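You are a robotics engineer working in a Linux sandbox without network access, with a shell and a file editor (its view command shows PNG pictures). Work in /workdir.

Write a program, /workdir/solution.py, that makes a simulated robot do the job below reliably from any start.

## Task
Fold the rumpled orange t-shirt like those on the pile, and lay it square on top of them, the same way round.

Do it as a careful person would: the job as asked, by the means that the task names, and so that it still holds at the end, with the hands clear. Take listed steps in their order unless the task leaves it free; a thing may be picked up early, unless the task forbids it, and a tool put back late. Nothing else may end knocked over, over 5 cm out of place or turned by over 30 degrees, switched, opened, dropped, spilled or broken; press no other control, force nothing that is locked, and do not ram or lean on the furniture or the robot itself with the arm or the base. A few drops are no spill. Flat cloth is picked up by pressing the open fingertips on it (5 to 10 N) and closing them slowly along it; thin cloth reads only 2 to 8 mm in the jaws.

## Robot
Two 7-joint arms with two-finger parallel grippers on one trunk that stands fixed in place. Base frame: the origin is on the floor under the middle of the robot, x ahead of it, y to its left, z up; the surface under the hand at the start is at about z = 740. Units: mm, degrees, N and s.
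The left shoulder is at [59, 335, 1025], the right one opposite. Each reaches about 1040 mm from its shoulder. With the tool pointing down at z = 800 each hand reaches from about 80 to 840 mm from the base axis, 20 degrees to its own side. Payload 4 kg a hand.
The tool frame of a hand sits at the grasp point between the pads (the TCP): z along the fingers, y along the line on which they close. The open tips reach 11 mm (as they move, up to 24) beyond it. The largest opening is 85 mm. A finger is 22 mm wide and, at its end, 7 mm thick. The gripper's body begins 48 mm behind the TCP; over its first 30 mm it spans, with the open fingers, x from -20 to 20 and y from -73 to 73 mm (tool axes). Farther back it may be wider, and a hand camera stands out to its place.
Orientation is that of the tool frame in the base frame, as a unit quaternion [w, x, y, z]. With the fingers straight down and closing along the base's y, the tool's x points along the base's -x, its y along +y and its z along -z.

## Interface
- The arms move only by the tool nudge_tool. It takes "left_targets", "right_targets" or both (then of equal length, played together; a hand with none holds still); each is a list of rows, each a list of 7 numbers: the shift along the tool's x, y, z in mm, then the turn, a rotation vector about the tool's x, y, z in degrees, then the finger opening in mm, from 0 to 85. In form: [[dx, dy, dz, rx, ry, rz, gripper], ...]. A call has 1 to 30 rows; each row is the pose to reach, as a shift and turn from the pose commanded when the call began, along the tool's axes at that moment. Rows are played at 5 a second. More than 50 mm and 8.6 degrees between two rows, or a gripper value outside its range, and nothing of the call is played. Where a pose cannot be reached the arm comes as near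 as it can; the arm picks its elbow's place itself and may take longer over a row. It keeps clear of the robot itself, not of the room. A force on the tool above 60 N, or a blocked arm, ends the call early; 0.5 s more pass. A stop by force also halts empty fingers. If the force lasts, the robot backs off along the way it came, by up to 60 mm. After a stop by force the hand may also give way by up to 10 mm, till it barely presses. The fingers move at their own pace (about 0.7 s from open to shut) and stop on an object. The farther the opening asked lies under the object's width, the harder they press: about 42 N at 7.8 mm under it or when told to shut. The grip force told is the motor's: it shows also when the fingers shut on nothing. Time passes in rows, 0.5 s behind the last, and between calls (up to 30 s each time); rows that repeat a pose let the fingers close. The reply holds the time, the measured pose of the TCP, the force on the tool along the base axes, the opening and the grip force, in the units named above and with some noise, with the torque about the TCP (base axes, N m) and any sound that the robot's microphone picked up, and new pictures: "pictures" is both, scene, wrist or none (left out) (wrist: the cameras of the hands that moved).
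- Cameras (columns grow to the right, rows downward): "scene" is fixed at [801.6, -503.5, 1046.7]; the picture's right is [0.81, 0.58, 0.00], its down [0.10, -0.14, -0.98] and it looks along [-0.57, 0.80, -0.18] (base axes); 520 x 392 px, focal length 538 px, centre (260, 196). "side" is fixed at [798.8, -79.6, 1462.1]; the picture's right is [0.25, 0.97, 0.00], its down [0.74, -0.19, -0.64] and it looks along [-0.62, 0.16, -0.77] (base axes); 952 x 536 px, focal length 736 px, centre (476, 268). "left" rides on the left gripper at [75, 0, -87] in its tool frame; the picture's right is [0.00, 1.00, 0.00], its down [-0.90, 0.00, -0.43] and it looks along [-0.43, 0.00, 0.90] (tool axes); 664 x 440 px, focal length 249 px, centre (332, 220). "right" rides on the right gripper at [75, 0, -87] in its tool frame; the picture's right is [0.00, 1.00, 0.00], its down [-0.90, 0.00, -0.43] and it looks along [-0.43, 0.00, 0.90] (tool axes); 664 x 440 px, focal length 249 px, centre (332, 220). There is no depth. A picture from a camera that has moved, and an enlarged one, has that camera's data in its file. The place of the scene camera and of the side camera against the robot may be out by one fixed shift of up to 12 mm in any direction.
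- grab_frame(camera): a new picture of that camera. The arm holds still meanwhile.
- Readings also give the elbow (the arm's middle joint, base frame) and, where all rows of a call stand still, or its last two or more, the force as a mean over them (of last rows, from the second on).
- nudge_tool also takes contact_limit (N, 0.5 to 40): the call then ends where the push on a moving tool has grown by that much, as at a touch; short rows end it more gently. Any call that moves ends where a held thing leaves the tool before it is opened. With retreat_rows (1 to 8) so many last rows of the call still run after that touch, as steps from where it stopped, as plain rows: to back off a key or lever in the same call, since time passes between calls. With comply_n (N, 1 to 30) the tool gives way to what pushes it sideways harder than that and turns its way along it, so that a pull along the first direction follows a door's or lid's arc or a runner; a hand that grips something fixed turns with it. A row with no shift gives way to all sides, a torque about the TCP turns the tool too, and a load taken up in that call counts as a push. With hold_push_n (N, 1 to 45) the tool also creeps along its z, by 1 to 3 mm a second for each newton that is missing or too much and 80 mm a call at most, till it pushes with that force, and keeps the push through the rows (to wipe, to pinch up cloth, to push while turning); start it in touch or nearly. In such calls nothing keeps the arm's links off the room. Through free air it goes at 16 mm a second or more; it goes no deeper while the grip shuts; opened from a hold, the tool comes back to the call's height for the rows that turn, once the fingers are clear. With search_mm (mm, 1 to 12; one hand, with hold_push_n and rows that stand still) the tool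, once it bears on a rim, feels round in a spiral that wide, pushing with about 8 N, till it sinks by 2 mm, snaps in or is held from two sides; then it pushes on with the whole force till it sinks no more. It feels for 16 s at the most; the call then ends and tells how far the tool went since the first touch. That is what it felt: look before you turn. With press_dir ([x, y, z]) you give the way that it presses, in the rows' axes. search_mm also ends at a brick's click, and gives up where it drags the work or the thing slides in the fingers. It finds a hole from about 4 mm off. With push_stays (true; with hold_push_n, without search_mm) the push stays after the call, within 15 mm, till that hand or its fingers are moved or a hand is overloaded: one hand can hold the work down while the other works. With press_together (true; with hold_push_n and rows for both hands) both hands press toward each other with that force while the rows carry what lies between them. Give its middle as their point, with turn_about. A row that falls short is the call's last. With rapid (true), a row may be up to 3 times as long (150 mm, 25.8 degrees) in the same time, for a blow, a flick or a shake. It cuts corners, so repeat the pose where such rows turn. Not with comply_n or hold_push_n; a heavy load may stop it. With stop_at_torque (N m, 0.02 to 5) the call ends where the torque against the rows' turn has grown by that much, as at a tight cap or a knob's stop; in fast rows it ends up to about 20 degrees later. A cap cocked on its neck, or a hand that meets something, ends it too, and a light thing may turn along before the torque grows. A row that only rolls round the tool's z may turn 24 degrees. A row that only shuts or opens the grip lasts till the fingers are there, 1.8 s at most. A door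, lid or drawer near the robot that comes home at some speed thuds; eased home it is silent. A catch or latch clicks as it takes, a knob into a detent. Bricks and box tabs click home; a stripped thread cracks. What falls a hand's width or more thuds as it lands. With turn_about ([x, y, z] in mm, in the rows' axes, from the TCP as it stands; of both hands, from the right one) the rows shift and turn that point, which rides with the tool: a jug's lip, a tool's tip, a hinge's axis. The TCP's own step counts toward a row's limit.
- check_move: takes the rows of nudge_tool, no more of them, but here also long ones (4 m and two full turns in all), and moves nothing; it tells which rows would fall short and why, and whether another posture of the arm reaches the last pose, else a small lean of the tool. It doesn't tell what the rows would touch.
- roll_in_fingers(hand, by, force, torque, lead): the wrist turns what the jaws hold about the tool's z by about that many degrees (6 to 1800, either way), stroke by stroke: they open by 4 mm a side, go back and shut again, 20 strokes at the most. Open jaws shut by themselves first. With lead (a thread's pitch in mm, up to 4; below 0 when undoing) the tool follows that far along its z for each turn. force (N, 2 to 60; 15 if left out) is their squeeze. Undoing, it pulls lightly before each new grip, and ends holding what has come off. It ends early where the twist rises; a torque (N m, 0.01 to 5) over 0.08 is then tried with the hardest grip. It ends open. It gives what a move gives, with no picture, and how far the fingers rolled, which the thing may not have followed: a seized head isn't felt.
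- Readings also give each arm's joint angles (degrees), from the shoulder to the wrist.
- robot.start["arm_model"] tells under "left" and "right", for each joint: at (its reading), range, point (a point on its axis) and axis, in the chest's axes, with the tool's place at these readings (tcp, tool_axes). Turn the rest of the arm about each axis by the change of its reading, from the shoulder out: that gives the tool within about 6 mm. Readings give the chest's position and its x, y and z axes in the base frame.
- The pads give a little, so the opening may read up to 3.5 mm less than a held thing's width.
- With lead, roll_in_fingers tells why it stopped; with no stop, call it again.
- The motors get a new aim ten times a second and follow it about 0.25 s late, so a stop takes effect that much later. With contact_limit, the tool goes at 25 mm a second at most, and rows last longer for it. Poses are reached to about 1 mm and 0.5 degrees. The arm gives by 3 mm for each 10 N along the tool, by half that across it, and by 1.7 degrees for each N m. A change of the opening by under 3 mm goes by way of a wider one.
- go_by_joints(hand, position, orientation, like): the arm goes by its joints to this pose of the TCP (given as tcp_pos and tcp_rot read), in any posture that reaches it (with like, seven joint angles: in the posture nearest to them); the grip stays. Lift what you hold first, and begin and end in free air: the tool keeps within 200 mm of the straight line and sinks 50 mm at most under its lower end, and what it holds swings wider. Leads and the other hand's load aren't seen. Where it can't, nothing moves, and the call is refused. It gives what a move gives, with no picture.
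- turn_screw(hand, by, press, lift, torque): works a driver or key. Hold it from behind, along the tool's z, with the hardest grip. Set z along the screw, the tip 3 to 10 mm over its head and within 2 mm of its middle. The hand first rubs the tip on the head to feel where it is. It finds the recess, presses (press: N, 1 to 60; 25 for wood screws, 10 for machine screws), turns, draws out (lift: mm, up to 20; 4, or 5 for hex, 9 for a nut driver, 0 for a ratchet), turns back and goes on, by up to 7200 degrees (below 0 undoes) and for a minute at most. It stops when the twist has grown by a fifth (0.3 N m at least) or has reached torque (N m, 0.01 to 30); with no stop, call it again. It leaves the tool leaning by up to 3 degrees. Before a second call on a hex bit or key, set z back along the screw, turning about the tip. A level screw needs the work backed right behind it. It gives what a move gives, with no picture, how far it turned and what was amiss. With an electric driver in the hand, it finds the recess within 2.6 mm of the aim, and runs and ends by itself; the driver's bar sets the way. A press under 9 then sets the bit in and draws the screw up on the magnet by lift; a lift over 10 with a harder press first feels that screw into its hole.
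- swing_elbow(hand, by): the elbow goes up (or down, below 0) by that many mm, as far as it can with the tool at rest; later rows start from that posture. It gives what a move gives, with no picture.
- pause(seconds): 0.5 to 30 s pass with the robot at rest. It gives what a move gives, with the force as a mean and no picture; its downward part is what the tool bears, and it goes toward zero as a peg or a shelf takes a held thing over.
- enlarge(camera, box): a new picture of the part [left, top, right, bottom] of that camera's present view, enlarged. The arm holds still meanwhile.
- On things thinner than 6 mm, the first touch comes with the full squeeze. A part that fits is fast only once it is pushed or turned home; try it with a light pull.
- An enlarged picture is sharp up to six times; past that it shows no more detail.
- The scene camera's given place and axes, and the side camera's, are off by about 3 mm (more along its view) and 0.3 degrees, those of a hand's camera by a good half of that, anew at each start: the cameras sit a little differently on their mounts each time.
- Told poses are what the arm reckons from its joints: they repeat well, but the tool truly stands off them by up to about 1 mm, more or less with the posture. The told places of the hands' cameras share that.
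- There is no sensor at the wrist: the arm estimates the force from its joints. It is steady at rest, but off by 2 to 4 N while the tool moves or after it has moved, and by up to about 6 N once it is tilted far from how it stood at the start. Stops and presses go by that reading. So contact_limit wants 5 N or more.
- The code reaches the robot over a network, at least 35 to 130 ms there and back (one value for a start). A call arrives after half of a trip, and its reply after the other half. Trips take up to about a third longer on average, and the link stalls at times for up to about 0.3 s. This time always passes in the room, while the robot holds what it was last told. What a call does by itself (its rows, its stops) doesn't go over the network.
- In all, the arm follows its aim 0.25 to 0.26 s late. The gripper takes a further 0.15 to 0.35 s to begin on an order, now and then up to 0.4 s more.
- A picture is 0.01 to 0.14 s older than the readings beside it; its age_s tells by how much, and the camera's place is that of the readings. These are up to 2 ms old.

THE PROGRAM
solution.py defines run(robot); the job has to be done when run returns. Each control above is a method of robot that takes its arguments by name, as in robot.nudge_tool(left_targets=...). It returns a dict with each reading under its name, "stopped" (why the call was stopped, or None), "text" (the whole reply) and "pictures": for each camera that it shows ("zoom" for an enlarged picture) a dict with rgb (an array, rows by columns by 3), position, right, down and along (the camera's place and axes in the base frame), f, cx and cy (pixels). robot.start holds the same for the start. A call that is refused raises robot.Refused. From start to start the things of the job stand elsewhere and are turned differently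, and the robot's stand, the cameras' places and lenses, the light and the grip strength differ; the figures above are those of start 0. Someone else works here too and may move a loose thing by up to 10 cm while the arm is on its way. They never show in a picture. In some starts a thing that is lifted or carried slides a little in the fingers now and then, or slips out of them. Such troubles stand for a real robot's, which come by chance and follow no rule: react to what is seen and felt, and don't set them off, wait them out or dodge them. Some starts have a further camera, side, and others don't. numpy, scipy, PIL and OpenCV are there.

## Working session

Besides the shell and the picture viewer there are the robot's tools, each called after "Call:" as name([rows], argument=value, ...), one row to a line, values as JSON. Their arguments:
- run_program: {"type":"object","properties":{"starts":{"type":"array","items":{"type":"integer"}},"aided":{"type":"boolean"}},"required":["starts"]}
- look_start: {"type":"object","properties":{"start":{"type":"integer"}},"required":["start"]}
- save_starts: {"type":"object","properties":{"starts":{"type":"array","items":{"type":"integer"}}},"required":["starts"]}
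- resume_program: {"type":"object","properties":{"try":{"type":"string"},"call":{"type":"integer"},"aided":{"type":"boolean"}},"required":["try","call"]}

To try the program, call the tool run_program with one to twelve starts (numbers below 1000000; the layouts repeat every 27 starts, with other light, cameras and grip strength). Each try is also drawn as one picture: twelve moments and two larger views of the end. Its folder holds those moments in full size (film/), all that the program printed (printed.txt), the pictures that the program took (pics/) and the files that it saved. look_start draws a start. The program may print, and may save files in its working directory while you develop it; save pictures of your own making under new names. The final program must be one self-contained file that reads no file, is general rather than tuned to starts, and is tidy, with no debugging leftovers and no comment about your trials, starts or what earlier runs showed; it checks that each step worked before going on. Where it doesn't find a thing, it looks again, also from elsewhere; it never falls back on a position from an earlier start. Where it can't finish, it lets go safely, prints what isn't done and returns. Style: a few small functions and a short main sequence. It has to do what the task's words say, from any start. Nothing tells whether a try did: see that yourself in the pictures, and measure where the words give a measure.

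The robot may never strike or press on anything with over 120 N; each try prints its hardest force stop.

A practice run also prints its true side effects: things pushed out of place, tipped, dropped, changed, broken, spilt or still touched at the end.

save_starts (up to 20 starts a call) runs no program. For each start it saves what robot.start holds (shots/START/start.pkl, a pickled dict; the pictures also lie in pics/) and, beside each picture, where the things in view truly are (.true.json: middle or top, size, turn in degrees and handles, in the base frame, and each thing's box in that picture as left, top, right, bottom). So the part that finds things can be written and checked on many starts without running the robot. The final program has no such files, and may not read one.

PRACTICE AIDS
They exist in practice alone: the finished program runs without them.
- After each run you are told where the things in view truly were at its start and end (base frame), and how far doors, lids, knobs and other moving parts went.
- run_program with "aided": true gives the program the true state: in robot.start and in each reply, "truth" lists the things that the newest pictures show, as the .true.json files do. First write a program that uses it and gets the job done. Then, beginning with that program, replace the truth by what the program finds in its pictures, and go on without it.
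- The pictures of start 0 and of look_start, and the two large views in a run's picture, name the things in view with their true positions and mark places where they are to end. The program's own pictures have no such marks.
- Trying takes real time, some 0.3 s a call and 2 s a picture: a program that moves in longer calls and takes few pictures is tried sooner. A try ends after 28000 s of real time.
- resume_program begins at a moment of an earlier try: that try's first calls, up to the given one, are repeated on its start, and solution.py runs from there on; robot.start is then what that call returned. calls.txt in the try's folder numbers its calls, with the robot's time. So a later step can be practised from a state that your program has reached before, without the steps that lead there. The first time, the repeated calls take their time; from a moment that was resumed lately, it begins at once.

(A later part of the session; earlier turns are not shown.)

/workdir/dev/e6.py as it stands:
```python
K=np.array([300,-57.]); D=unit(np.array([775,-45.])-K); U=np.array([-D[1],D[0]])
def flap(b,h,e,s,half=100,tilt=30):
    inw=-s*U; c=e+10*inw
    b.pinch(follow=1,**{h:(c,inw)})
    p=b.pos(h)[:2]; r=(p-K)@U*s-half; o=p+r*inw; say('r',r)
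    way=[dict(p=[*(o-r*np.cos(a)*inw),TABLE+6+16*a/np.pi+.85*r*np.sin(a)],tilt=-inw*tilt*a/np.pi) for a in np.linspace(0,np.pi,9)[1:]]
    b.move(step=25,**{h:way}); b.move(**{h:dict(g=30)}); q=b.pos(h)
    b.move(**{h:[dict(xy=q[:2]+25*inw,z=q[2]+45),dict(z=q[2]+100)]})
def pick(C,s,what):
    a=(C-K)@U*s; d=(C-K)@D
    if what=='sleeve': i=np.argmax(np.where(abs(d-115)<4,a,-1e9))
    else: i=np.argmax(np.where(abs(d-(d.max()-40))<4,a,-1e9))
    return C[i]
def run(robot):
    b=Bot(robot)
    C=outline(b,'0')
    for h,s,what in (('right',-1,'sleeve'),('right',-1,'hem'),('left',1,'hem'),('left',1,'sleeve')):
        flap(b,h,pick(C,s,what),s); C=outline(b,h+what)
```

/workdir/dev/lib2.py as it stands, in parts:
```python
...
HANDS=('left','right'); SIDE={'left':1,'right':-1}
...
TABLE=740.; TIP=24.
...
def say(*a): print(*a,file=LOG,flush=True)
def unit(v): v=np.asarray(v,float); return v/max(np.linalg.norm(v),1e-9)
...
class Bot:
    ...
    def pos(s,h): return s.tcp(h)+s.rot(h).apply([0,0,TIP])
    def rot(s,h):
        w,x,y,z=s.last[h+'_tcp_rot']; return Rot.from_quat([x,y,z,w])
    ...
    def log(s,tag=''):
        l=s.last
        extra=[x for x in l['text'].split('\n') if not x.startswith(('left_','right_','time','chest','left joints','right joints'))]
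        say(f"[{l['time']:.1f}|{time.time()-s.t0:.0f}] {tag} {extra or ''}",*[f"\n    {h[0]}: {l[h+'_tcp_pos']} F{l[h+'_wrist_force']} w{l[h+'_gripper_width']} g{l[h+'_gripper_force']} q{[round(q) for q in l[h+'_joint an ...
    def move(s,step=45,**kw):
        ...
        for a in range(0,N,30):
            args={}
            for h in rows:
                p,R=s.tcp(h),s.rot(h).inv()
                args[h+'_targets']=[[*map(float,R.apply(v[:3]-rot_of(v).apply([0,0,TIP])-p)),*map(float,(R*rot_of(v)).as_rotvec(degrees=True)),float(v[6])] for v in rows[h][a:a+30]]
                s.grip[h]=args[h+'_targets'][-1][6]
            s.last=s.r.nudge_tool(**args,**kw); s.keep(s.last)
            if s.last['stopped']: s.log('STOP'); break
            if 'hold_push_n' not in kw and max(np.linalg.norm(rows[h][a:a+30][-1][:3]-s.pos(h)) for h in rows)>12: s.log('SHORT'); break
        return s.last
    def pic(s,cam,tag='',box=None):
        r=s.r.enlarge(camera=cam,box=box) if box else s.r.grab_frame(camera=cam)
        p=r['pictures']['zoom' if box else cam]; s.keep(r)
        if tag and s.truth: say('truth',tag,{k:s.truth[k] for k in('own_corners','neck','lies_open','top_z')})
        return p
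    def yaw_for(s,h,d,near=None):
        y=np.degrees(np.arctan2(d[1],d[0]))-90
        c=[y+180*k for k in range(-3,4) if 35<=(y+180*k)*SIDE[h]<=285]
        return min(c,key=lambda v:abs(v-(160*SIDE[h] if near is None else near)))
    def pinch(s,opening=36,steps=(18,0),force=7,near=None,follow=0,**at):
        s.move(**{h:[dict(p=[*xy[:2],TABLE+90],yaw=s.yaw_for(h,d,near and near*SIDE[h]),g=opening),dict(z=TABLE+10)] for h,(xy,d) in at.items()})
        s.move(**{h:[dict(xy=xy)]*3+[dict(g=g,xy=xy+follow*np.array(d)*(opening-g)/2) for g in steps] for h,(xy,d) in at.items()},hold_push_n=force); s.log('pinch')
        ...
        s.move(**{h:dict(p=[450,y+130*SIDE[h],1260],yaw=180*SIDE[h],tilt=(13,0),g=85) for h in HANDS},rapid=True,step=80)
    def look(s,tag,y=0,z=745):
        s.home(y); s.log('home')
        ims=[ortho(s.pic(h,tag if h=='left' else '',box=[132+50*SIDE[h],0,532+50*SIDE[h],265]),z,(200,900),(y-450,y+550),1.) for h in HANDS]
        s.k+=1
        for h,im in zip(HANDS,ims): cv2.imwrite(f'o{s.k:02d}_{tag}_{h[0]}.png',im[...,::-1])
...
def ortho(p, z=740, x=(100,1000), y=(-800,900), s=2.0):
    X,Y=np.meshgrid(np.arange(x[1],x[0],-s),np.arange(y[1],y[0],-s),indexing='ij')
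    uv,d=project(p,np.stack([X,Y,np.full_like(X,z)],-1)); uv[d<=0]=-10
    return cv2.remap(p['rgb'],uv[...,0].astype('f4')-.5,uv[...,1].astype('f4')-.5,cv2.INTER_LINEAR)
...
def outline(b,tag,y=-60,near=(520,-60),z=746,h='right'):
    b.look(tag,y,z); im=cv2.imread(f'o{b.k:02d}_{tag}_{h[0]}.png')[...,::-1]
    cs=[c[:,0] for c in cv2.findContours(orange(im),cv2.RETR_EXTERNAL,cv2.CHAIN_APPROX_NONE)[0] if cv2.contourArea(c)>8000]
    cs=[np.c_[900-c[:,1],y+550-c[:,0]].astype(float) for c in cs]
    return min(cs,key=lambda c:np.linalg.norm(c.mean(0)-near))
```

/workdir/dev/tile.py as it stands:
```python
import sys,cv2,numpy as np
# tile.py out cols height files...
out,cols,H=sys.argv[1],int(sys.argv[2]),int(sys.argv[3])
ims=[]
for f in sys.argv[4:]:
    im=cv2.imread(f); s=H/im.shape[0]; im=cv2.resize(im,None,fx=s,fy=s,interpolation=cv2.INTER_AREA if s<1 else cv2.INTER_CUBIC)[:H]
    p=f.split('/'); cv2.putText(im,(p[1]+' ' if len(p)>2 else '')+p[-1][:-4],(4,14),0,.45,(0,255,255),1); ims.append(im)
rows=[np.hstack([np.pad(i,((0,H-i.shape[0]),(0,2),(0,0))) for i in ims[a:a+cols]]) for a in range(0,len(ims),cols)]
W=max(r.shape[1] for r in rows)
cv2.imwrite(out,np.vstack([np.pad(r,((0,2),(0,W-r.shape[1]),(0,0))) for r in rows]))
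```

View /workdir/v/a.png

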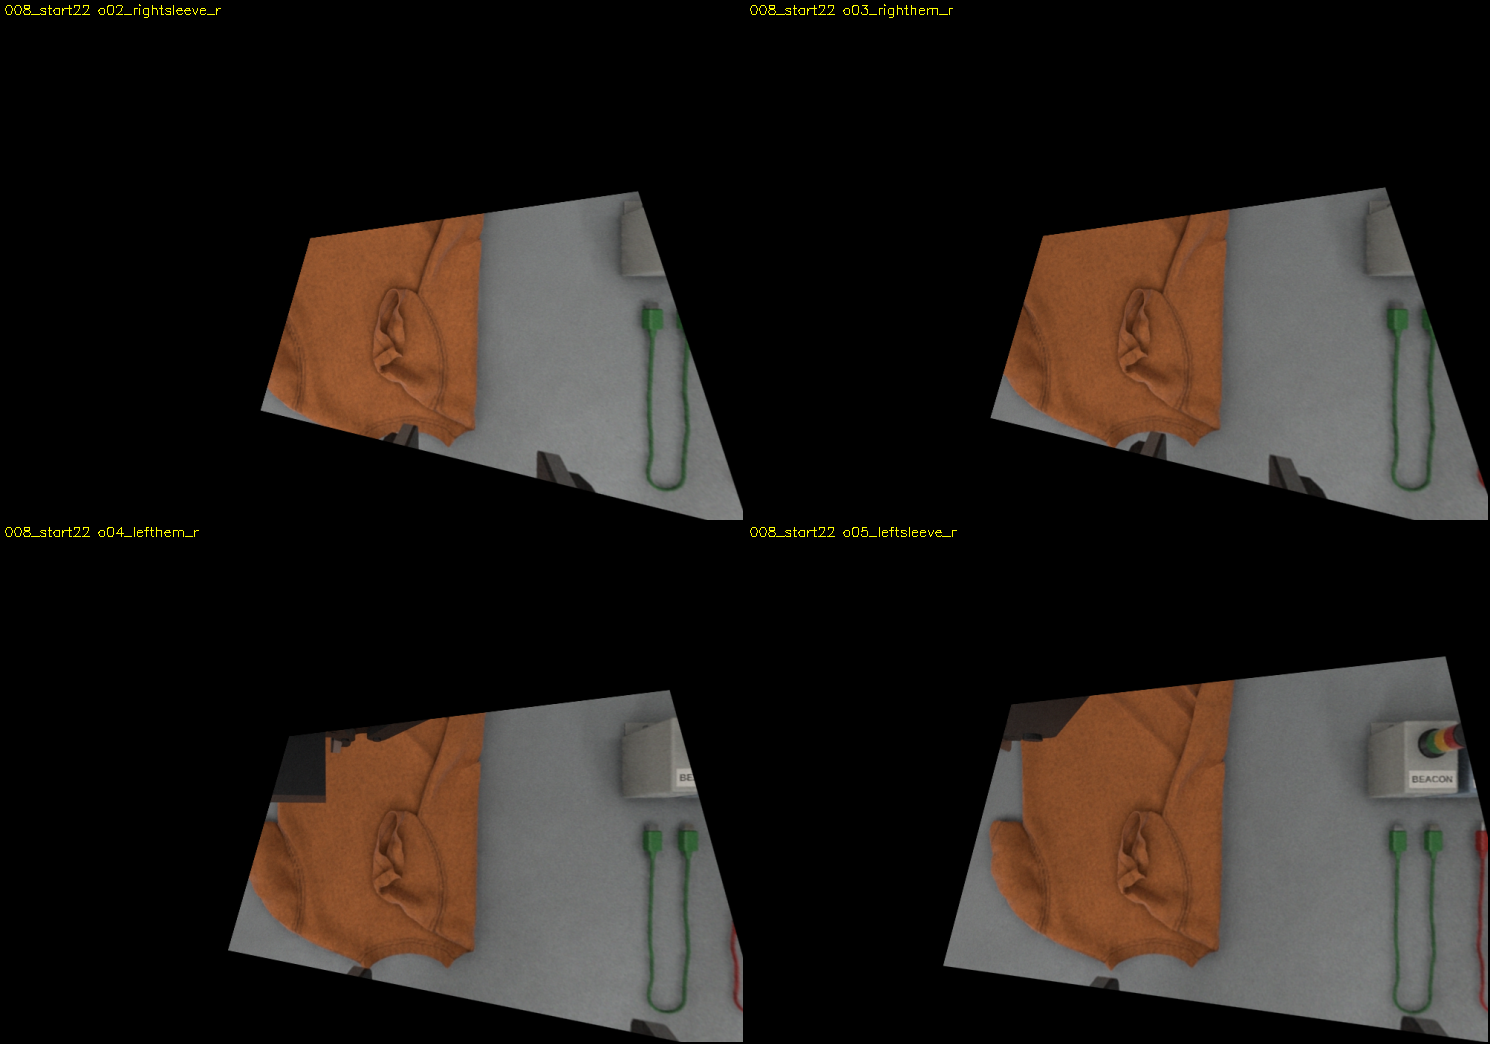

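```bash
cd /workdir; python3 - <<'E'
s=open('dev/lib2.py').read()
a=s.index("    def pinch"); b=s.index("    def look")
s=s[:a]+'''    def pinch(s,opening=36,steps=(18,0),force=7,near=None,follow=0,y=-60,z=10,tilt=None,**at):
        idle={h:dict(p=[430,y+380*SIDE[h],1230]) for h in HANDS if h not in at}
        s.move(**idle,**{h:[dict(p=[*xy[:2],TABLE+80+z],yaw=s.yaw_for(h,d,near and near*SIDE[h]),g=opening,tilt=tilt[h] if tilt else (0,0)),dict(z=TABLE+z)] for h,(xy,d) in at.items()})
        s.move(**{h:[dict(xy=xy)]*3+[dict(g=g,xy=xy+follow*np.array(d)*(opening-g)/2) for g in steps] for h,(xy,d) in at.items()},hold_push_n=force); s.log('pinch')
    def home(s,y=0):
        s.move(**{h:[dict(p=[450,y+260*SIDE[h],max(1000,s.pos(h)[2])]),dict(p=[450,y+190*SIDE[h],1260],yaw=180*SIDE[h],tilt=(13,0),g=85)] for h in HANDS},rapid=True,step=80)
'''+s[b:]
s=s.replace("s.log('SHORT'); break","s.log('SHORT'); raise SystemError('short')")
open('dev/lib2.py','w').write(s)
E
cat dev/lib2.py dev/e6.py > solution.py
cat > dev/last.sh <<'E'
cd /workdir; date; R=$(ls -dt runs/*|head -1); echo $R; grep -A2 -e pinch -e '] stretch' -e SHORT -e STOP -e '] L' $R/log.txt | grep -v -e w85 -e '^--' | cut -c1-150; grep truth $R/log.txt; grep enlarge $R/calls.txt | tail -12 | cut -d' ' -f1 | tr '\n' ' '
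python3 - "$R" "$@" <<'P'
import sys,glob,cv2,numpy as np
R=sys.argv[1]; n=int(sys.argv[2]); c0,c1=int(sys.argv[3]),int(sys.argv[4])
ims=[cv2.imread(f)[90:640,c0:c1] for f in sorted(glob.glob(R+'/o*_l.png'))[-n:]]
cv2.imwrite('v/a.png',np.hstack(ims))
P
E
```

```text
(no output)
```

Call:
resume_program(try="007_start22", call=65, aided=true)

```text
start 22: the program ran to its end; ended at 226 s after 35 calls; force stops 0; side effects: none; picture: runs/009_start22/film.png
truly, at the start (base frame, mm): orange t-shirt middle [454.0, -1.0, 764.0], its own corners (two of the hem, then the upper outer ends) [[388.0, -21.0, 741.0], [413.0, -14.0, 742.0], [493.0, -42.0, 741.0], [365.0, 97.0, 741.0]], the middle of its top edge [494.0, 54.0, 742.0], 21% lying open; folded orange t-shirt middle [440.0, 384.0, 771.0], turned -102.0 degrees; folded orange t-shirt middle [450.0, 381.0, 750.0], turned -105.0 degrees
truly, at the end (base frame, mm): orange t-shirt middle [535.0, -48.0, 749.0], its own corners (two of the hem, then the upper outer ends) [[770.0, 5.0, 758.0], [769.0, -149.0, 750.0], [412.0, -47.0, 755.0], [448.0, 10.0, 751.0]], the middle of its top edge [320.0, -51.0, 742.0], 52% lying open
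```

```bash
bash /workdir/dev/last.sh 4 370 790
```

```text
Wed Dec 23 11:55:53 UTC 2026
runs/009_start22
[168.8|14] pinch  
    r: [420.1, -262.1, 766.7] F[1.2, -0.7, 1.0] w4.5 g32.7 q[1, 37, -13, 122, 19, 24, -28]
[186.0|70] pinch  
    r: [748.8, -142.6, 766.7] F[0.5, 1.0, 5.1] w5.1 g20.2 q[13, 69, -8, 41, 8, 66, -17]
[200.2|108] pinch  
    l: [739.8, 96.7, 766.9] F[-2.1, -1.3, 3.2] w2.9 g33.0 q[19, 69, 2, 40, -2, 66, -19] 
[214.7|140] pinch  
    l: [414.8, 111.6, 766.7] F[-1.5, 1.7, 3.5] w3.2 g32.6 q[34, 39, 4, 112, -5, 29, -28] 
truth 0 {'own_corners': [[772.0, 116.0, 742.0], [772.0, -176.0, 749.0], [435.0, -290.0, 741.0], [454.0, 133.0, 741.0]], 'neck': [317.0, -57.0, 742.0], 'lies_open': 0.89, 'top_z': 769.0}
truth rightsleeve {'own_corners': [[772.0, 116.0, 742.0], [765.0, -149.0, 756.0], [421.0, -44.0, 761.0], [454.0, 133.0, 741.0]], 'neck': [317.0, -57.0, 742.0], 'lies_open': 0.71, 'top_z': 778.0}
truth righthem {'own_corners': [[774.0, 116.0, 742.0], [769.0, -149.0, 750.0], [421.0, -44.0, 761.0], [454.0, 133.0, 741.0]], 'neck': [317.0, -57.0, 742.0], 'lies_open': 0.71, 'top_z': 778.0}
truth lefthem {'own_corners': [[771.0, 13.0, 755.0], [769.0, -149.0, 750.0], [423.0, -43.0, 760.0], [471.0, 131.0, 741.0]], 'neck': [321.0, -50.0, 742.0], 'lies_open': 0.63, 'top_z': 778.0}
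truth leftsleeve {'own_corners': [[770.0, 5.0, 758.0], [769.0, -149.0, 750.0], [412.0, -47.0, 755.0], [448.0, 10.0, 751.0]], 'neck': [320.0, -51.0, 742.0], 'lies_open': 0.52, 'top_z': 785.0}
64 65 67 68 75 76 83 84 91 92 99 100 
```

View /workdir/v/a.png

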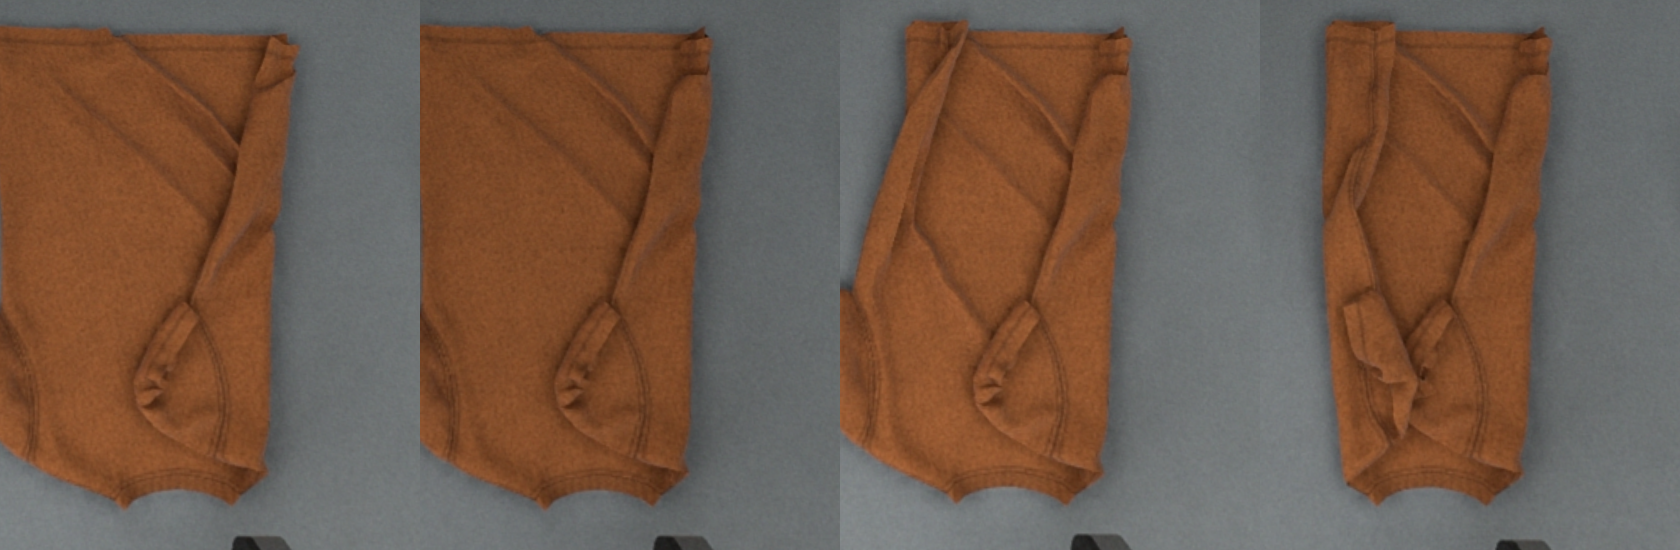

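```bash
cd /workdir; cat > dev/e7.py <<'E'
def run(robot):
    b=Bot(robot)
    C=outline(b,'0')
    K=np.array([303,-50.]); D=unit(np.array([775,-54.])-K); U=np.array([-D[1],D[0]])
    a=(C-K)@U; d=(C-K)@D; at={}
    for h in HANDS:
        e=C[np.argmin(np.where(abs(a-72*SIDE[h])<4,d,1e9))]; at[h]=(e+14*D,D)
    end=np.median(d[(d>400)&(abs(a)<70)]); say(at,end)
    b.pinch(follow=0,near=270,opening=40,tilt={h:(0,-8*SIDE[h]) for h in HANDS},**at)
    ways={}
    for h in HANDS:
        p=b.pos(h)[:2]; r=end/2-(p-K)@D; o=p+r*D
        ways[h]=[dict(p=[*(o-r*np.cos(t)*D),TABLE+6+22*t/np.pi+.8*r*np.sin(t)],tilt=(-15*t/np.pi,-8*SIDE[h])) for t in np.linspace(0,np.pi,11)[1:]]
    b.move(step=35,**ways); b.log('Lfold'); b.move(**{h:dict(g=30) for h in HANDS})
    b.move(**{h:[dict(xy=b.pos(h)[:2]+30*D,z=b.pos(h)[2]+25),dict(z=b.pos(h)[2]+100)] for h in HANDS})
    C=outline(b,'half',z=755)
    a=(C-K)@U; d=(C-K)@D; mid=(d.min()+d.max())/2
    e=C[np.argmax(np.where(abs(d-mid)<4,a,-1e9))]
    b.pinch(opening=60,steps=(40,20,0),z=25,left=(e-18*U,-U))
    p=b.pos('left')
    b.move(step=30,left=[dict(p=p+[0,-15,90]),dict(p=p+[0,-60,180]),dict(p=p+[0,-100,300])],right=dict(p=[520,-380,1050],yaw=-270,tilt=(0,20))); b.log('Lup'); b.pic('right','up')
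    b.move(step=25,left=[dict(p=p+[0,-200,240]),dict(p=p+[0,-120,170]),dict(p=p+[0,0,60]),dict(p=p+[0,60,15])]); b.log('Ldown')
    b.move(left=dict(g=45)); b.move(left=[dict(p=p+[0,80,45]),dict(p=p+[0,80,120])])
    outline(b,'moved',z=755)
E
cat dev/lib2.py dev/e7.py > solution.py
```

```text
(no output)
```

Call:
resume_program(try="009_start22", call=100, aided=true)

```text
start 22: the program ran to its end; ended at 276 s after 21 calls; force stops 0; side effects: none; picture: runs/010_start22/film.png
truly, at the start (base frame, mm): orange t-shirt middle [454.0, -1.0, 764.0], its own corners (two of the hem, then the upper outer ends) [[388.0, -21.0, 741.0], [413.0, -14.0, 742.0], [493.0, -42.0, 741.0], [365.0, 97.0, 741.0]], the middle of its top edge [494.0, 54.0, 742.0], 21% lying open; folded orange t-shirt middle [440.0, 384.0, 771.0], turned -102.0 degrees; folded orange t-shirt middle [450.0, 381.0, 750.0], turned -105.0 degrees
truly, at the end (base frame, mm): orange t-shirt middle [660.0, -24.0, 763.0], its own corners (two of the hem, then the upper outer ends) [[622.0, 39.0, 745.0], [698.0, -81.0, 746.0], [677.0, -59.0, 745.0], [678.0, -42.0, 757.0]], the middle of its top edge [731.0, -1.0, 742.0], 23% lying open
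```

```bash
cd /workdir; bash /workdir/dev/last.sh 2 370 790; R=$(ls -dt runs/*|head -1); cp v/a.png v/b.png; python3 dev/tile.py v/a.png 2 550 v/b.png $(ls $R/pics/*right.png | tail -1)
```

```text
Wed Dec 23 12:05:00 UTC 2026
runs/010_start22
[239.5|54] pinch  
    l: [330.4, 19.3, 768.9] F[-0.7, 0.1, 5.5] w3.5 g32.5 q[49, 37, 6, 120, -27, 20, -109] 
    r: [334.1, -120.6, 768.2] F[-0.8, 0.0, 7.2] w4.5 g10.8 q[25, 34, -8, 130, -12, 12, -111]
[244.8|92] Lfold  
    l: [743.5, 20.1, 784.6] F[0.9, -0.7, 1.1] w3.2 g32.6 q[21, 70, 11, 38, -28, 65, -98] 
    r: [738.9, -125.1, 788.0] F[1.4, 0.5, -1.0] w3.8 g9.6 q[11, 69, -2, 38, -11, 72, -98]
[260.2|174] pinch  
    l: [667.8, 33.7, 774.5] F[-2.6, 0.2, 6.3] w3.5 g32.5 q[17, 68, -26, 46, 26, 70, -36] 
[265.2|206] Lup  
    l: [659.4, -62.6, 1068.7] F[-0.2, 0.9, -0.2] w3.5 g32.7 q[25, 47, -28, 38, 24, 78, -41] 
[269.9|235] Ldown  
    l: [667.0, 92.6, 789.1] F[-1.6, -0.9, 0.6] w3.5 g32.7 q[12, 63, -26, 54, 24, 68, -33] 
truth 0 {'own_corners': [[770.0, 5.0, 758.0], [769.0, -149.0, 750.0], [412.0, -47.0, 755.0], [448.0, 10.0, 751.0]], 'neck': [320.0, -51.0, 742.0], 'lies_open': 0.52, 'top_z': 785.0}
truth half {'own_corners': [[757.0, 1.0, 749.0], [760.0, -148.0, 748.0], [654.0, -81.0, 745.0], [639.0, 33.0, 757.0]], 'neck': [769.0, -58.0, 763.0], 'lies_open': 0.28, 'top_z': 788.0}
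truth up {'own_corners': [[623.0, 19.0, 750.0], [700.0, -101.0, 748.0], [678.0, -79.0, 745.0], [696.0, -36.0, 912.0]], 'neck': [733.0, -39.0, 953.0], 'lies_open': 0.12, 'top_z': 1070.0}
truth moved {'own_corners': [[622.0, 39.0, 745.0], [698.0, -81.0, 746.0], [677.0, -59.0, 745.0], [678.0, -42.0, 757.0]], 'neck': [731.0, -1.0, 742.0], 'lies_open': 0.23, 'top_z': 805.0}
83 84 91 92 99 100 102 103 110 111 120 121 
```

View /workdir/v/a.png

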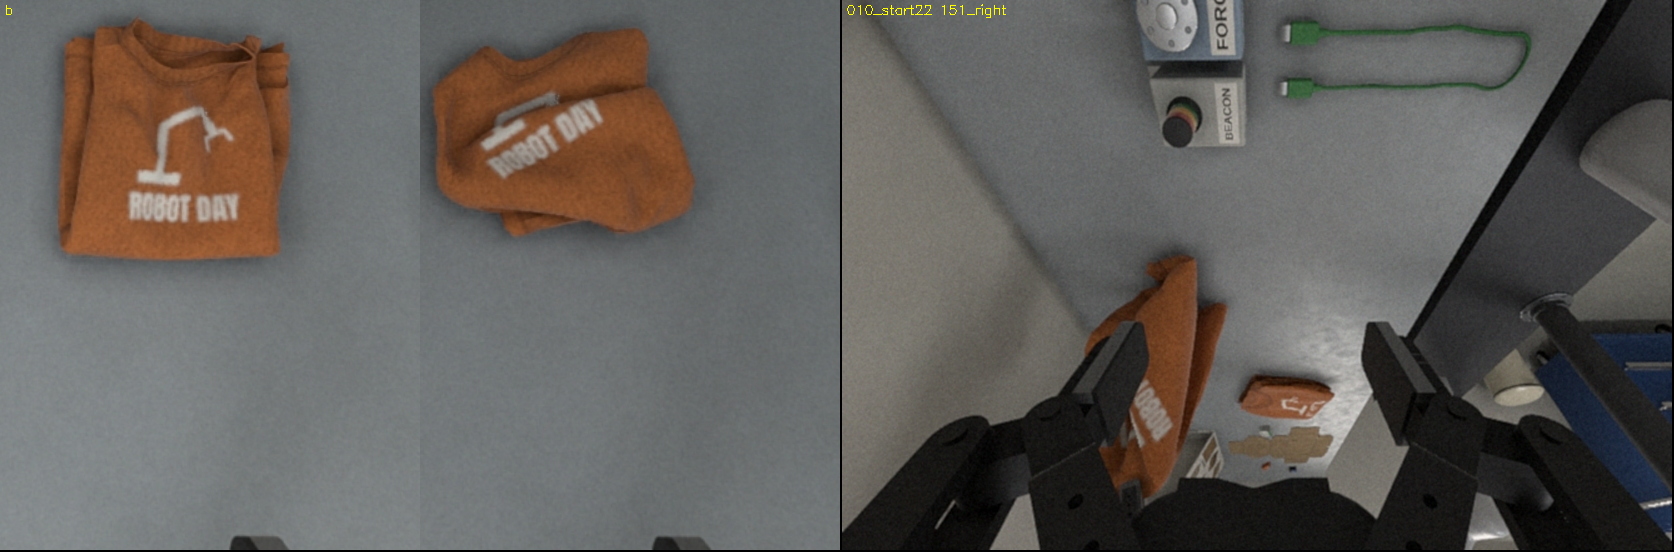

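```bash
cd /workdir; cat > dev/e8.py <<'E'
TILT,G,SLIDE=50,60,40
def corner(t,g):
    """lower finger's lowest corner relative to the closed tip: (along inward, up)"""
    t=np.radians(t); back=13*(g/85)**2.5
    return -(g/2+7)*np.cos(t)-back*np.sin(t), -(g/2+7)*np.sin(t)+back*np.cos(t)
def run(robot):
    b=Bot(robot); h='left'
    e=np.array([665,58.]); inw=np.array([0,-1.])
    def at(d,z,g): a,u=corner(TILT,g); return dict(p=[*(e+(d-a)*inw),z-u],tilt=inw*TILT,g=g)
    down=lambda:list(map(float,b.rot(h).inv().apply([0,0,-1])))
    b.move(left=[at(-15,TABLE+90,G),at(-15,TABLE+6,G)],right=dict(p=[430,-400,1100]))
    b.move(left=[{}]*5,hold_push_n=4,press_dir=down()); b.log('Ltouch'); b.pic(h)
    z=b.pos(h)[2]+corner(TILT,G)[1]; say('z',z)
    b.move(left=[at(SLIDE-15,z,G)],step=6,hold_push_n=4,press_dir=down()); b.log('Lslide'); b.pic(h)
    z=b.pos(h)[2]+corner(TILT,G)[1]; say('z',z)
    b.move(left=[dict(g=30),at(SLIDE-10,z+1,30),dict(g=0)]); b.log('Lshut'); b.pic(h)
    p=b.pos(h)
    b.move(step=20,left=[dict(p=p+[0,-10,80],tilt=inw*TILT)]); b.log('Lup'); b.pic(h,'up')
    P=np.array([440,384.]); u=np.array([np.sin(np.radians(12)),np.cos(np.radians(12))])
    b.move(step=25,left=[dict(p=[600,40,900],tilt=inw*30),dict(p=[520,80,1000],tilt=inw*10),dict(p=[*(P-150*u),1010],yaw=168,tilt=-u*10)]); b.pic('scene','hang'); b.pic('right')
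    b.move(step=20,left=[dict(p=[*(P-90*u),950],tilt=-u*20),dict(p=[*(P+20*u),850],tilt=-u*40),dict(p=[*(P+75*u),800],tilt=-u*55)]); b.log('Ldown')
    b.move(left=dict(g=35)); b.move(step=20,left=[dict(xy=P+125*u,z=815),dict(z=900)])
    b.move(left=dict(p=[400,380,1100],yaw=180,g=85)); p=b.pic('left','end',box=[166,20,498,240]); b.pic('scene')
    cv2.imwrite('end.png',ortho(p,795,(260,620),(200,560),.8)[...,::-1])
E
cat dev/lib2.py dev/e8.py > solution.py
cat > dev/l8.sh <<'E'
cd /workdir; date; R=$(ls -dt runs/*|head -1); grep -v -e '   r:' $R/log.txt | cut -c1-170;  python3 dev/tile.py v/a.png 4 300 $(ls $R/pics/*left.png | tail -4) $(ls $R/pics/*scene.png | tail -2) $R/end.png
E
```

```text
(no output)
```

Call:
resume_program(try="010_start22", call=111, aided=true)

```text
start 22: the program ran to its end; ended at 279 s after 18 calls; force stops 0; side effects: none; picture: runs/011_start22/film.png
truly, at the start (base frame, mm): orange t-shirt middle [454.0, -1.0, 764.0], its own corners (two of the hem, then the upper outer ends) [[388.0, -21.0, 741.0], [413.0, -14.0, 742.0], [493.0, -42.0, 741.0], [365.0, 97.0, 741.0]], the middle of its top edge [494.0, 54.0, 742.0], 21% lying open; folded orange t-shirt middle [440.0, 384.0, 771.0], turned -102.0 degrees; folded orange t-shirt middle [450.0, 381.0, 750.0], turned -105.0 degrees
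truly, at the end (base frame, mm): orange t-shirt middle [429.0, 364.0, 790.0], its own corners (two of the hem, then the upper outer ends) [[502.0, 418.0, 788.0], [489.0, 225.0, 746.0], [393.0, 184.0, 741.0], [437.0, 476.0, 811.0]], the middle of its top edge [519.0, 357.0, 783.0], 31% lying open; folded orange t-shirt middle [440.0, 384.0, 771.0], turned -102.0 degrees; folded orange t-shirt middle [450.0, 381.0, 750.0], turned -105.0 degrees; green plug middle [471.0, -391.0, 746.0], turned -90.0 degrees
truly, parts that move: brown mailer right inner wall turns from 90 (shut) to 0 (open) degrees: 0 at the start, 0 to 0 on the way, 0 at the end; brown mailer right back ear turns from 90 (shut) to 0 (open) degrees: 0 at the start, 0 to 0 on the way, 0 at the end; brown mailer right outer wall turns from 90 (shut) to 0 (open) degrees: -0 at the start, -0 to -0 on the way, -0 at the end; brown mailer right lid wing turns from 90 (shut) to 0 (open) degrees: 0 at the start, 0 to 0 on the way, 0 at the end; brown mailer back wall turns from 90 (shut) to 0 (open) degrees: -0 at the start, -0 to -0 on the way, -0 at the end; brown mailer lid turns from 90 (shut) to 0 (open) degrees: -0 at the start, -0 to -0 on the way, -0 at the end; brown mailer tuck flap turns from 90 (shut) to 0 (open) degrees: -0 at the start, -0 to -0 on the way, -0 at the end
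```

```bash
bash /workdir/dev/l8.sh
```

```text
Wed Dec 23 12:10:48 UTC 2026
[256.4|4] Ltouch  
    l: [665.4, 62.3, 778.0] F[-1.1, 2.3, 2.2] w60.8 g0.4 q[-16, 74, -43, 68, -12, 45, 10] 
z 737.6297576826826
[258.5|12] Lslide  
    l: [664.8, 23.1, 775.4] F[-0.5, 4.4, 3.1] w61.1 g0.5 q[-12, 75, -43, 67, -13, 43, 8] 
z 735.1452915183947
[262.9|41] Lshut  
    l: [664.7, 30.9, 768.1] F[0.2, 1.3, 0.8] w9.9 g28.8 q[-13, 75, -43, 68, -13, 43, 9] 
[264.6|54] Lup  
    l: [664.3, 20.4, 848.1] F[0.4, 1.1, -1.8] w9.9 g28.6 q[-12, 67, -43, 68, -14, 47, 4] 
truth up {'own_corners': [[730.0, 21.0, 782.0], [757.0, -135.0, 748.0], [655.0, -62.0, 747.0], [642.0, 19.0, 845.0]], 'neck': [764.0, -29.0, 758.0], 'lies_open': 0.23, 't
truth hang {'own_corners': [[462.0, 265.0, 965.0], [486.0, 220.0, 763.0], [387.0, 182.0, 741.0], [387.0, 246.0, 1029.0]], 'neck': [502.0, 235.0, 923.0], 'lies_open': 0.12
[273.4|123] Ldown  
    l: [459.3, 476.8, 813.7] F[0.6, 0.5, -2.0] w9.0 g25.5 q[-51, 66, -20, 70, -16, 89, 53] 
truth end {'own_corners': [[502.0, 418.0, 788.0], [489.0, 225.0, 746.0], [393.0, 184.0, 741.0], [437.0, 476.0, 811.0]], 'neck': [519.0, 357.0, 783.0], 'lies_open': 0.31, 
```

View /workdir/v/a.png

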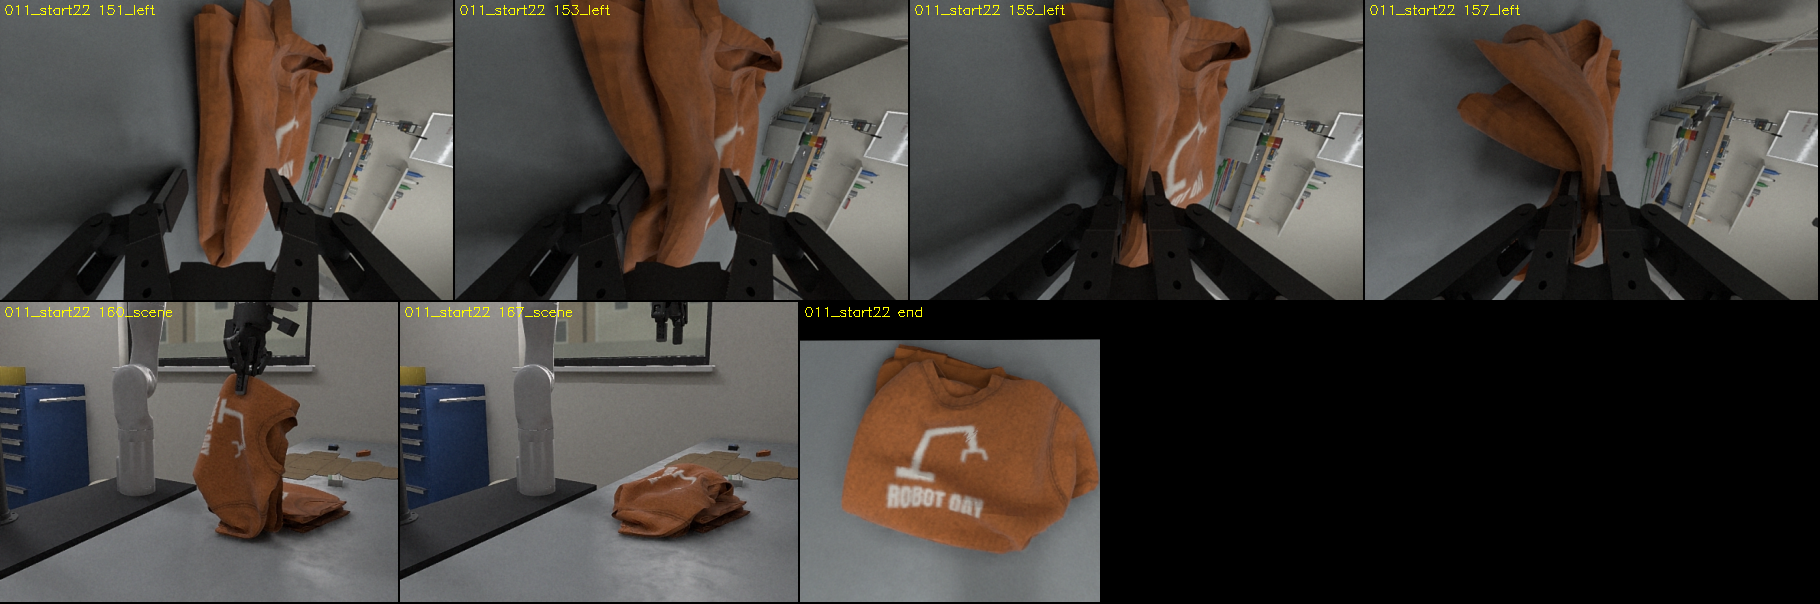

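```bash
cd /workdir; cat > dev/e9.py <<'E'
TILT,G,SLIDE=45,60,30
def corner(t,g):
    t=np.radians(t); back=13*(g/85)**2.5
    return -(g/2+7)*np.cos(t)-back*np.sin(t), -(g/2+7)*np.sin(t)+back*np.cos(t)
def run(robot):
    b=Bot(robot); SP=68
    e=np.array([552,-50.]); inw=np.array([1.,0]); lat=np.array([0,1.])
    def at(h,d,z,g): a,u=corner(TILT,g); return dict(p=[*(e+SIDE[h]*SP*lat+(d-a)*inw),z-u],tilt=inw*TILT,g=g,yaw=270*SIDE[h])
    down=lambda:list(map(float,b.rot('left').inv().apply([0,0,-1])))
    b.move(**{h:[dict(p=[520,-50+150*SIDE[h],950],yaw=270*SIDE[h],tilt=inw*TILT),at(h,-12,TABLE+60,G),at(h,-12,TABLE+4,G)] for h in HANDS}); b.log('Labove')
    b.move(**{h:[at(h,-12,TABLE-3,G)]*2 for h in HANDS}); b.log('Ltouch'); b.pic('left')
    b.move(**{h:[at(h,SLIDE-12,TABLE-3,G)] for h in HANDS},step=8); b.log('Lslide'); b.pic('left')
    b.move(**{h:[dict(g=30),at(h,SLIDE-8,TABLE-2,30),dict(g=0)] for h in HANDS}); b.log('Lshut'); b.pic('left')
    b.move(step=30,**{h:[dict(p=b.pos(h)+[20,0,100],tilt=inw*TILT),dict(p=b.pos(h)+[40,0,290],tilt=inw*30)] for h in HANDS}); b.log('Lup'); b.pic('left','up')
    P=np.array([440,384.]); u=np.array([np.sin(np.radians(12)),np.cos(np.radians(12))]); ax=np.array([u[1],-u[0]])
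    w=lambda h,d,z,t:dict(p=[*(P+d*ax+SIDE[h]*SP*u),z],yaw=270*SIDE[h]-12,tilt=ax*t)
    b.move(step=30,**{h:[w(h,130,1040,20)] for h in HANDS}); b.log('Lover'); b.pic('scene','hang')
    b.move(step=20,**{h:[w(h,130,980,20),w(h,60,930,25),w(h,-40,830,45),w(h,-85,800,60)] for h in HANDS}); b.log('Ldown')
    b.move(**{h:dict(g=30) for h in HANDS}); b.move(step=20,**{h:[w(h,-135,815,60),w(h,-135,900,60)] for h in HANDS})
    b.move(right=[dict(p=[350,0,1000]),dict(p=[430,-200,1100])],left=[dict(z=950),dict(p=[440,380,1100],yaw=180,g=85,tilt=(10,0))]); p=b.pic('left','end',box=[166,20,498,240]); b.pic('scene')
    cv2.imwrite('end.png',ortho(p,795,(260,620),(200,560),.8)[...,::-1])
E
cat dev/lib2.py dev/e9.py > solution.py; sed -i "s/grep -v -e '   r:'/cat/" dev/l8.sh
```

```text
(no output)
```

Call:
resume_program(try="010_start22", call=111, aided=true)

```text
start 22: the program crashed; ended at 286 s after 12 calls; force stops 0; side effects: day tee is still touched; picture: runs/012_start22/film.png
truly, at the start (base frame, mm): orange t-shirt middle [454.0, -1.0, 764.0], its own corners (two of the hem, then the upper outer ends) [[388.0, -21.0, 741.0], [413.0, -14.0, 742.0], [493.0, -42.0, 741.0], [365.0, 97.0, 741.0]], the middle of its top edge [494.0, 54.0, 742.0], 21% lying open; folded orange t-shirt middle [440.0, 384.0, 771.0], turned -102.0 degrees; folded orange t-shirt middle [450.0, 381.0, 750.0], turned -105.0 degrees
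truly, at the end (base frame, mm): orange t-shirt middle [483.0, 377.0, 807.0], its own corners (two of the hem, then the upper outer ends) [[593.0, 410.0, 760.0], [565.0, 287.0, 749.0], [483.0, 352.0, 786.0], [488.0, 465.0, 815.0]], the middle of its top edge [581.0, 355.0, 765.0], 25% lying open; folded orange t-shirt middle [440.0, 384.0, 771.0], turned -102.0 degrees; folded orange t-shirt middle [450.0, 381.0, 750.0], turned -105.0 degrees; sensor carton middle [490.0, 678.0, 750.0], turned -76.0 degrees; brown mailer right lid wing middle [525.0, 790.0, 741.0], turned to 0.0 degrees (shut 90.0, open 0.0)
truly, parts that move: brown mailer right inner wall turns from 90 (shut) to 0 (open) degrees: 0 at the start, 0 to 0 on the way, 0 at the end; brown mailer right outer wall turns from 90 (shut) to 0 (open) degrees: -0 at the start, -0 to -0 on the way, -0 at the end; brown mailer right lid wing turns from 90 (shut) to 0 (open) degrees: 0 at the start, 0 to 0 on the way, 0 at the end; brown mailer right front ear turns from 90 (shut) to 0 (open) degrees: -0 at the start, -0 to -0 on the way, -0 at the end
Traceback (most recent call last):
  File "solution.py", line 137, in run
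    b.move(step=20,**{h:[w(h,130,980,20),w(h,60,930,25),w(h,-40,830,45),w(h,-85,800,60)] for h in HANDS}); b.log('Ldown')
    ~~~~~~^^^^^^^^^^^^^^^^^^^^^^^^^^^^^^^^^^^^^^^^^^^^^^^^^^^^^^^^^^^^^^^^^^^^^^^^^^^^^^^^^^^^^^^^^^^^^^^
  File "solution.py", line 67, in move
    if 'hold_push_n' not in kw and max(np.linalg.norm(rows[h][a:a+30][-1][:3]-s.pos(h)) for h in rows)>12: s.log('SHORT'); raise SystemError('short')
                                                                                                                           ^^^^^^^^^^^^^^^^^^^^^^^^^^
SystemError: short
```

```bash
bash /workdir/dev/l8.sh
```

```text
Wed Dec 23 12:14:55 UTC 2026
[263.5|9] Labove  
    l: [552.7, 16.6, 784.0] F[-0.7, -1.7, -1.1] w60.5 g0.0 q[54, 49, 7, 113, -66, -31, -70] 
    r: [553.6, -117.4, 782.9] F[-1.8, 0.0, -0.5] w60.5 g0.1 q[-127, -49, -153, 125, -17, -28, -114]
[264.5|10] Ltouch  
    l: [553.0, 17.4, 778.4] F[-0.1, -2.0, 1.8] w60.5 g0.0 q[52, 50, 5, 113, -65, -32, -70] 
    r: [553.0, -117.4, 779.0] F[-3.4, -0.3, 2.1] w60.5 g0.0 q[-127, -50, -153, 125, -17, -29, -114]
[266.0|15] Lslide  
    l: [581.5, 18.3, 775.9] F[-3.7, -1.8, 4.5] w61.1 g0.9 q[50, 51, 6, 109, -66, -29, -66] 
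    r: [582.4, -117.8, 775.3] F[-5.0, 0.5, 5.0] w61.1 g0.9 q[-130, -51, -154, 121, -15, -26, -114]
[273.0|60] Lshut  
    l: [575.8, 17.8, 771.2] F[1.1, -1.4, 2.9] w9.6 g33.0 q[50, 52, 5, 110, -64, -32, -70] 
    r: [574.8, -118.6, 770.0] F[-0.8, 0.5, 1.0] w7.0 g24.3 q[-129, -52, -154, 122, -15, -29, -115]
[276.2|83] Lup  
    l: [620.9, 18.6, 1062.1] F[-0.5, -2.1, 0.0] w9.0 g31.4 q[20, 32, -31, 71, -139, -62, 32] 
    r: [621.1, -118.8, 1062.6] F[-1.0, -0.9, -1.6] w7.0 g22.8 q[-130, -26, -140, 83, -10, 48, -102]
truth up {'own_corners': [[650.0, -2.0, 846.0], [651.0, -132.0, 839.0], [620.0, -79.0, 948.0], [657.0, 36.0, 984.0]], 'neck': [681.0, -47.0, 859.0], 'lies_open': 0.1, 'to
[280.4|109] Lover  
    l: [573.4, 424.1, 1064.1] F[-1.2, -1.3, -1.8] w8.3 g29.4 q[-55, 28, -62, 86, -157, -61, 95] 
    r: [541.0, 285.8, 1059.2] F[-0.4, 0.4, -1.0] w7.0 g22.7 q[-110, -52, -139, 38, -16, 64, -150]
truth hang {'own_corners': [[588.0, 408.0, 843.0], [556.0, 300.0, 832.0], [551.0, 340.0, 943.0], [606.0, 436.0, 981.0]], 'neck': [613.0, 352.0, 857.0], 'lies_open': 0.09,
[285.5|140] SHORT ['left hand out of reach, approached as far as the arm can: row 17 (row 17: joint 4 at its end (1 is at the shoulder); short by 19.0 mm and 3.0 degrees)
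    l: [411.9, 461.0, 860.0] F[0.4, 0.2, 0.1] w8.3 g29.1 q[-86, 38, -50, 145, -150, 16, 120] 
    r: [382.2, 324.4, 859.6] F[-1.0, 0.5, -1.5] w7.0 g22.3 q[-87, -75, -123, 39, -12, 69, -174][ WARN:0@0.061] global loadsave.cpp:275 findDecoder imread_('runs/012_start22/end.png'): can't open/read file: check file path/integrity
Traceback (most recent call last):
  File "/workdir/dev/tile.py", line 6, in <module>
    im=cv2.imread(f); s=H/im.shape[0]; im=cv2.resize(im,None,fx=s,fy=s,interpolation=cv2.INTER_AREA if s<1 else cv2.INTER_CUBIC)[:H]
                          ^^^^^^^^
AttributeError: 'NoneType' object has no attribute 'shape'
```

View /workdir/v/a.png

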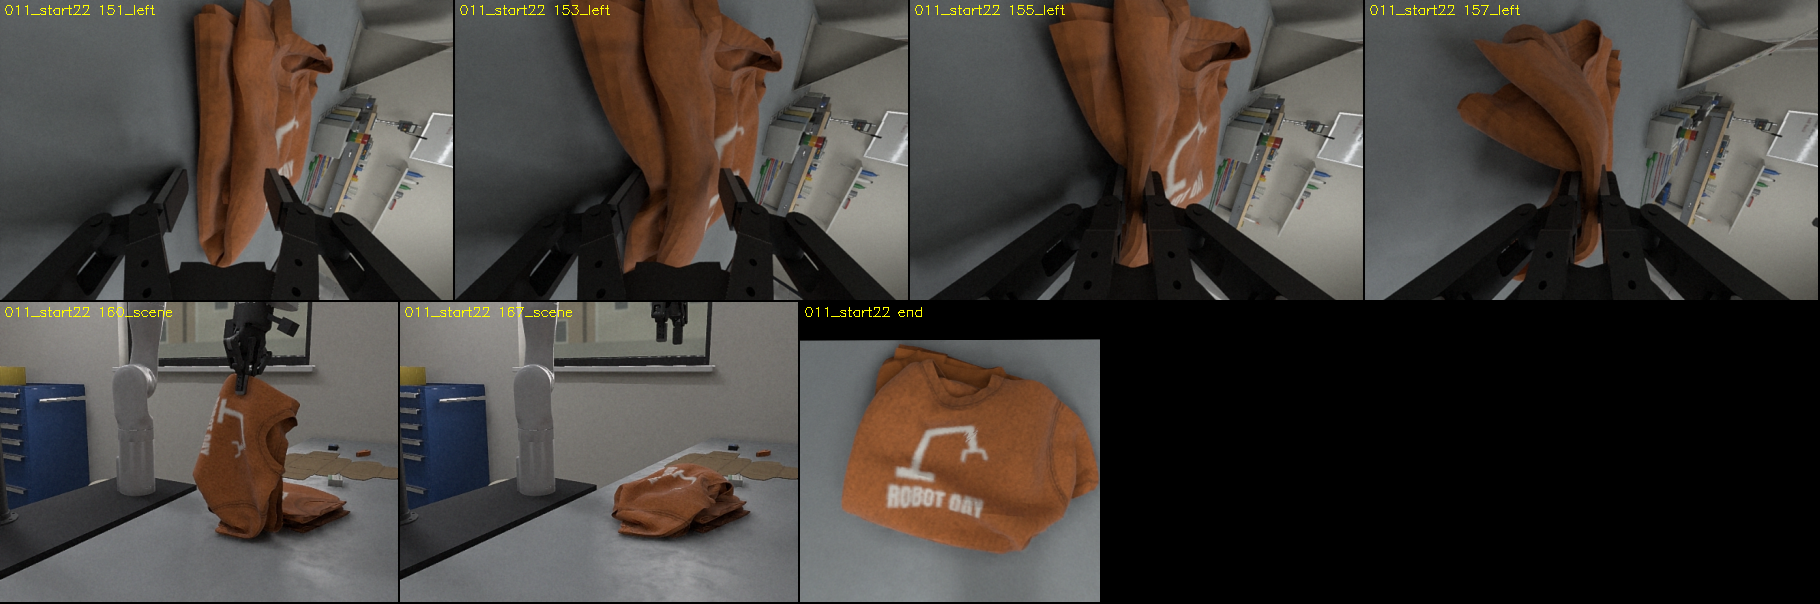

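```bash
cd /workdir; R=runs/012_start22; python3 dev/tile.py v/a.png 3 420 $(ls $R/pics/*scene.png | tail -1) $(ls $R/film/*.png | tail -1) $(ls $R/pics/*left.png | tail -1)
```

```text
(no output)
```

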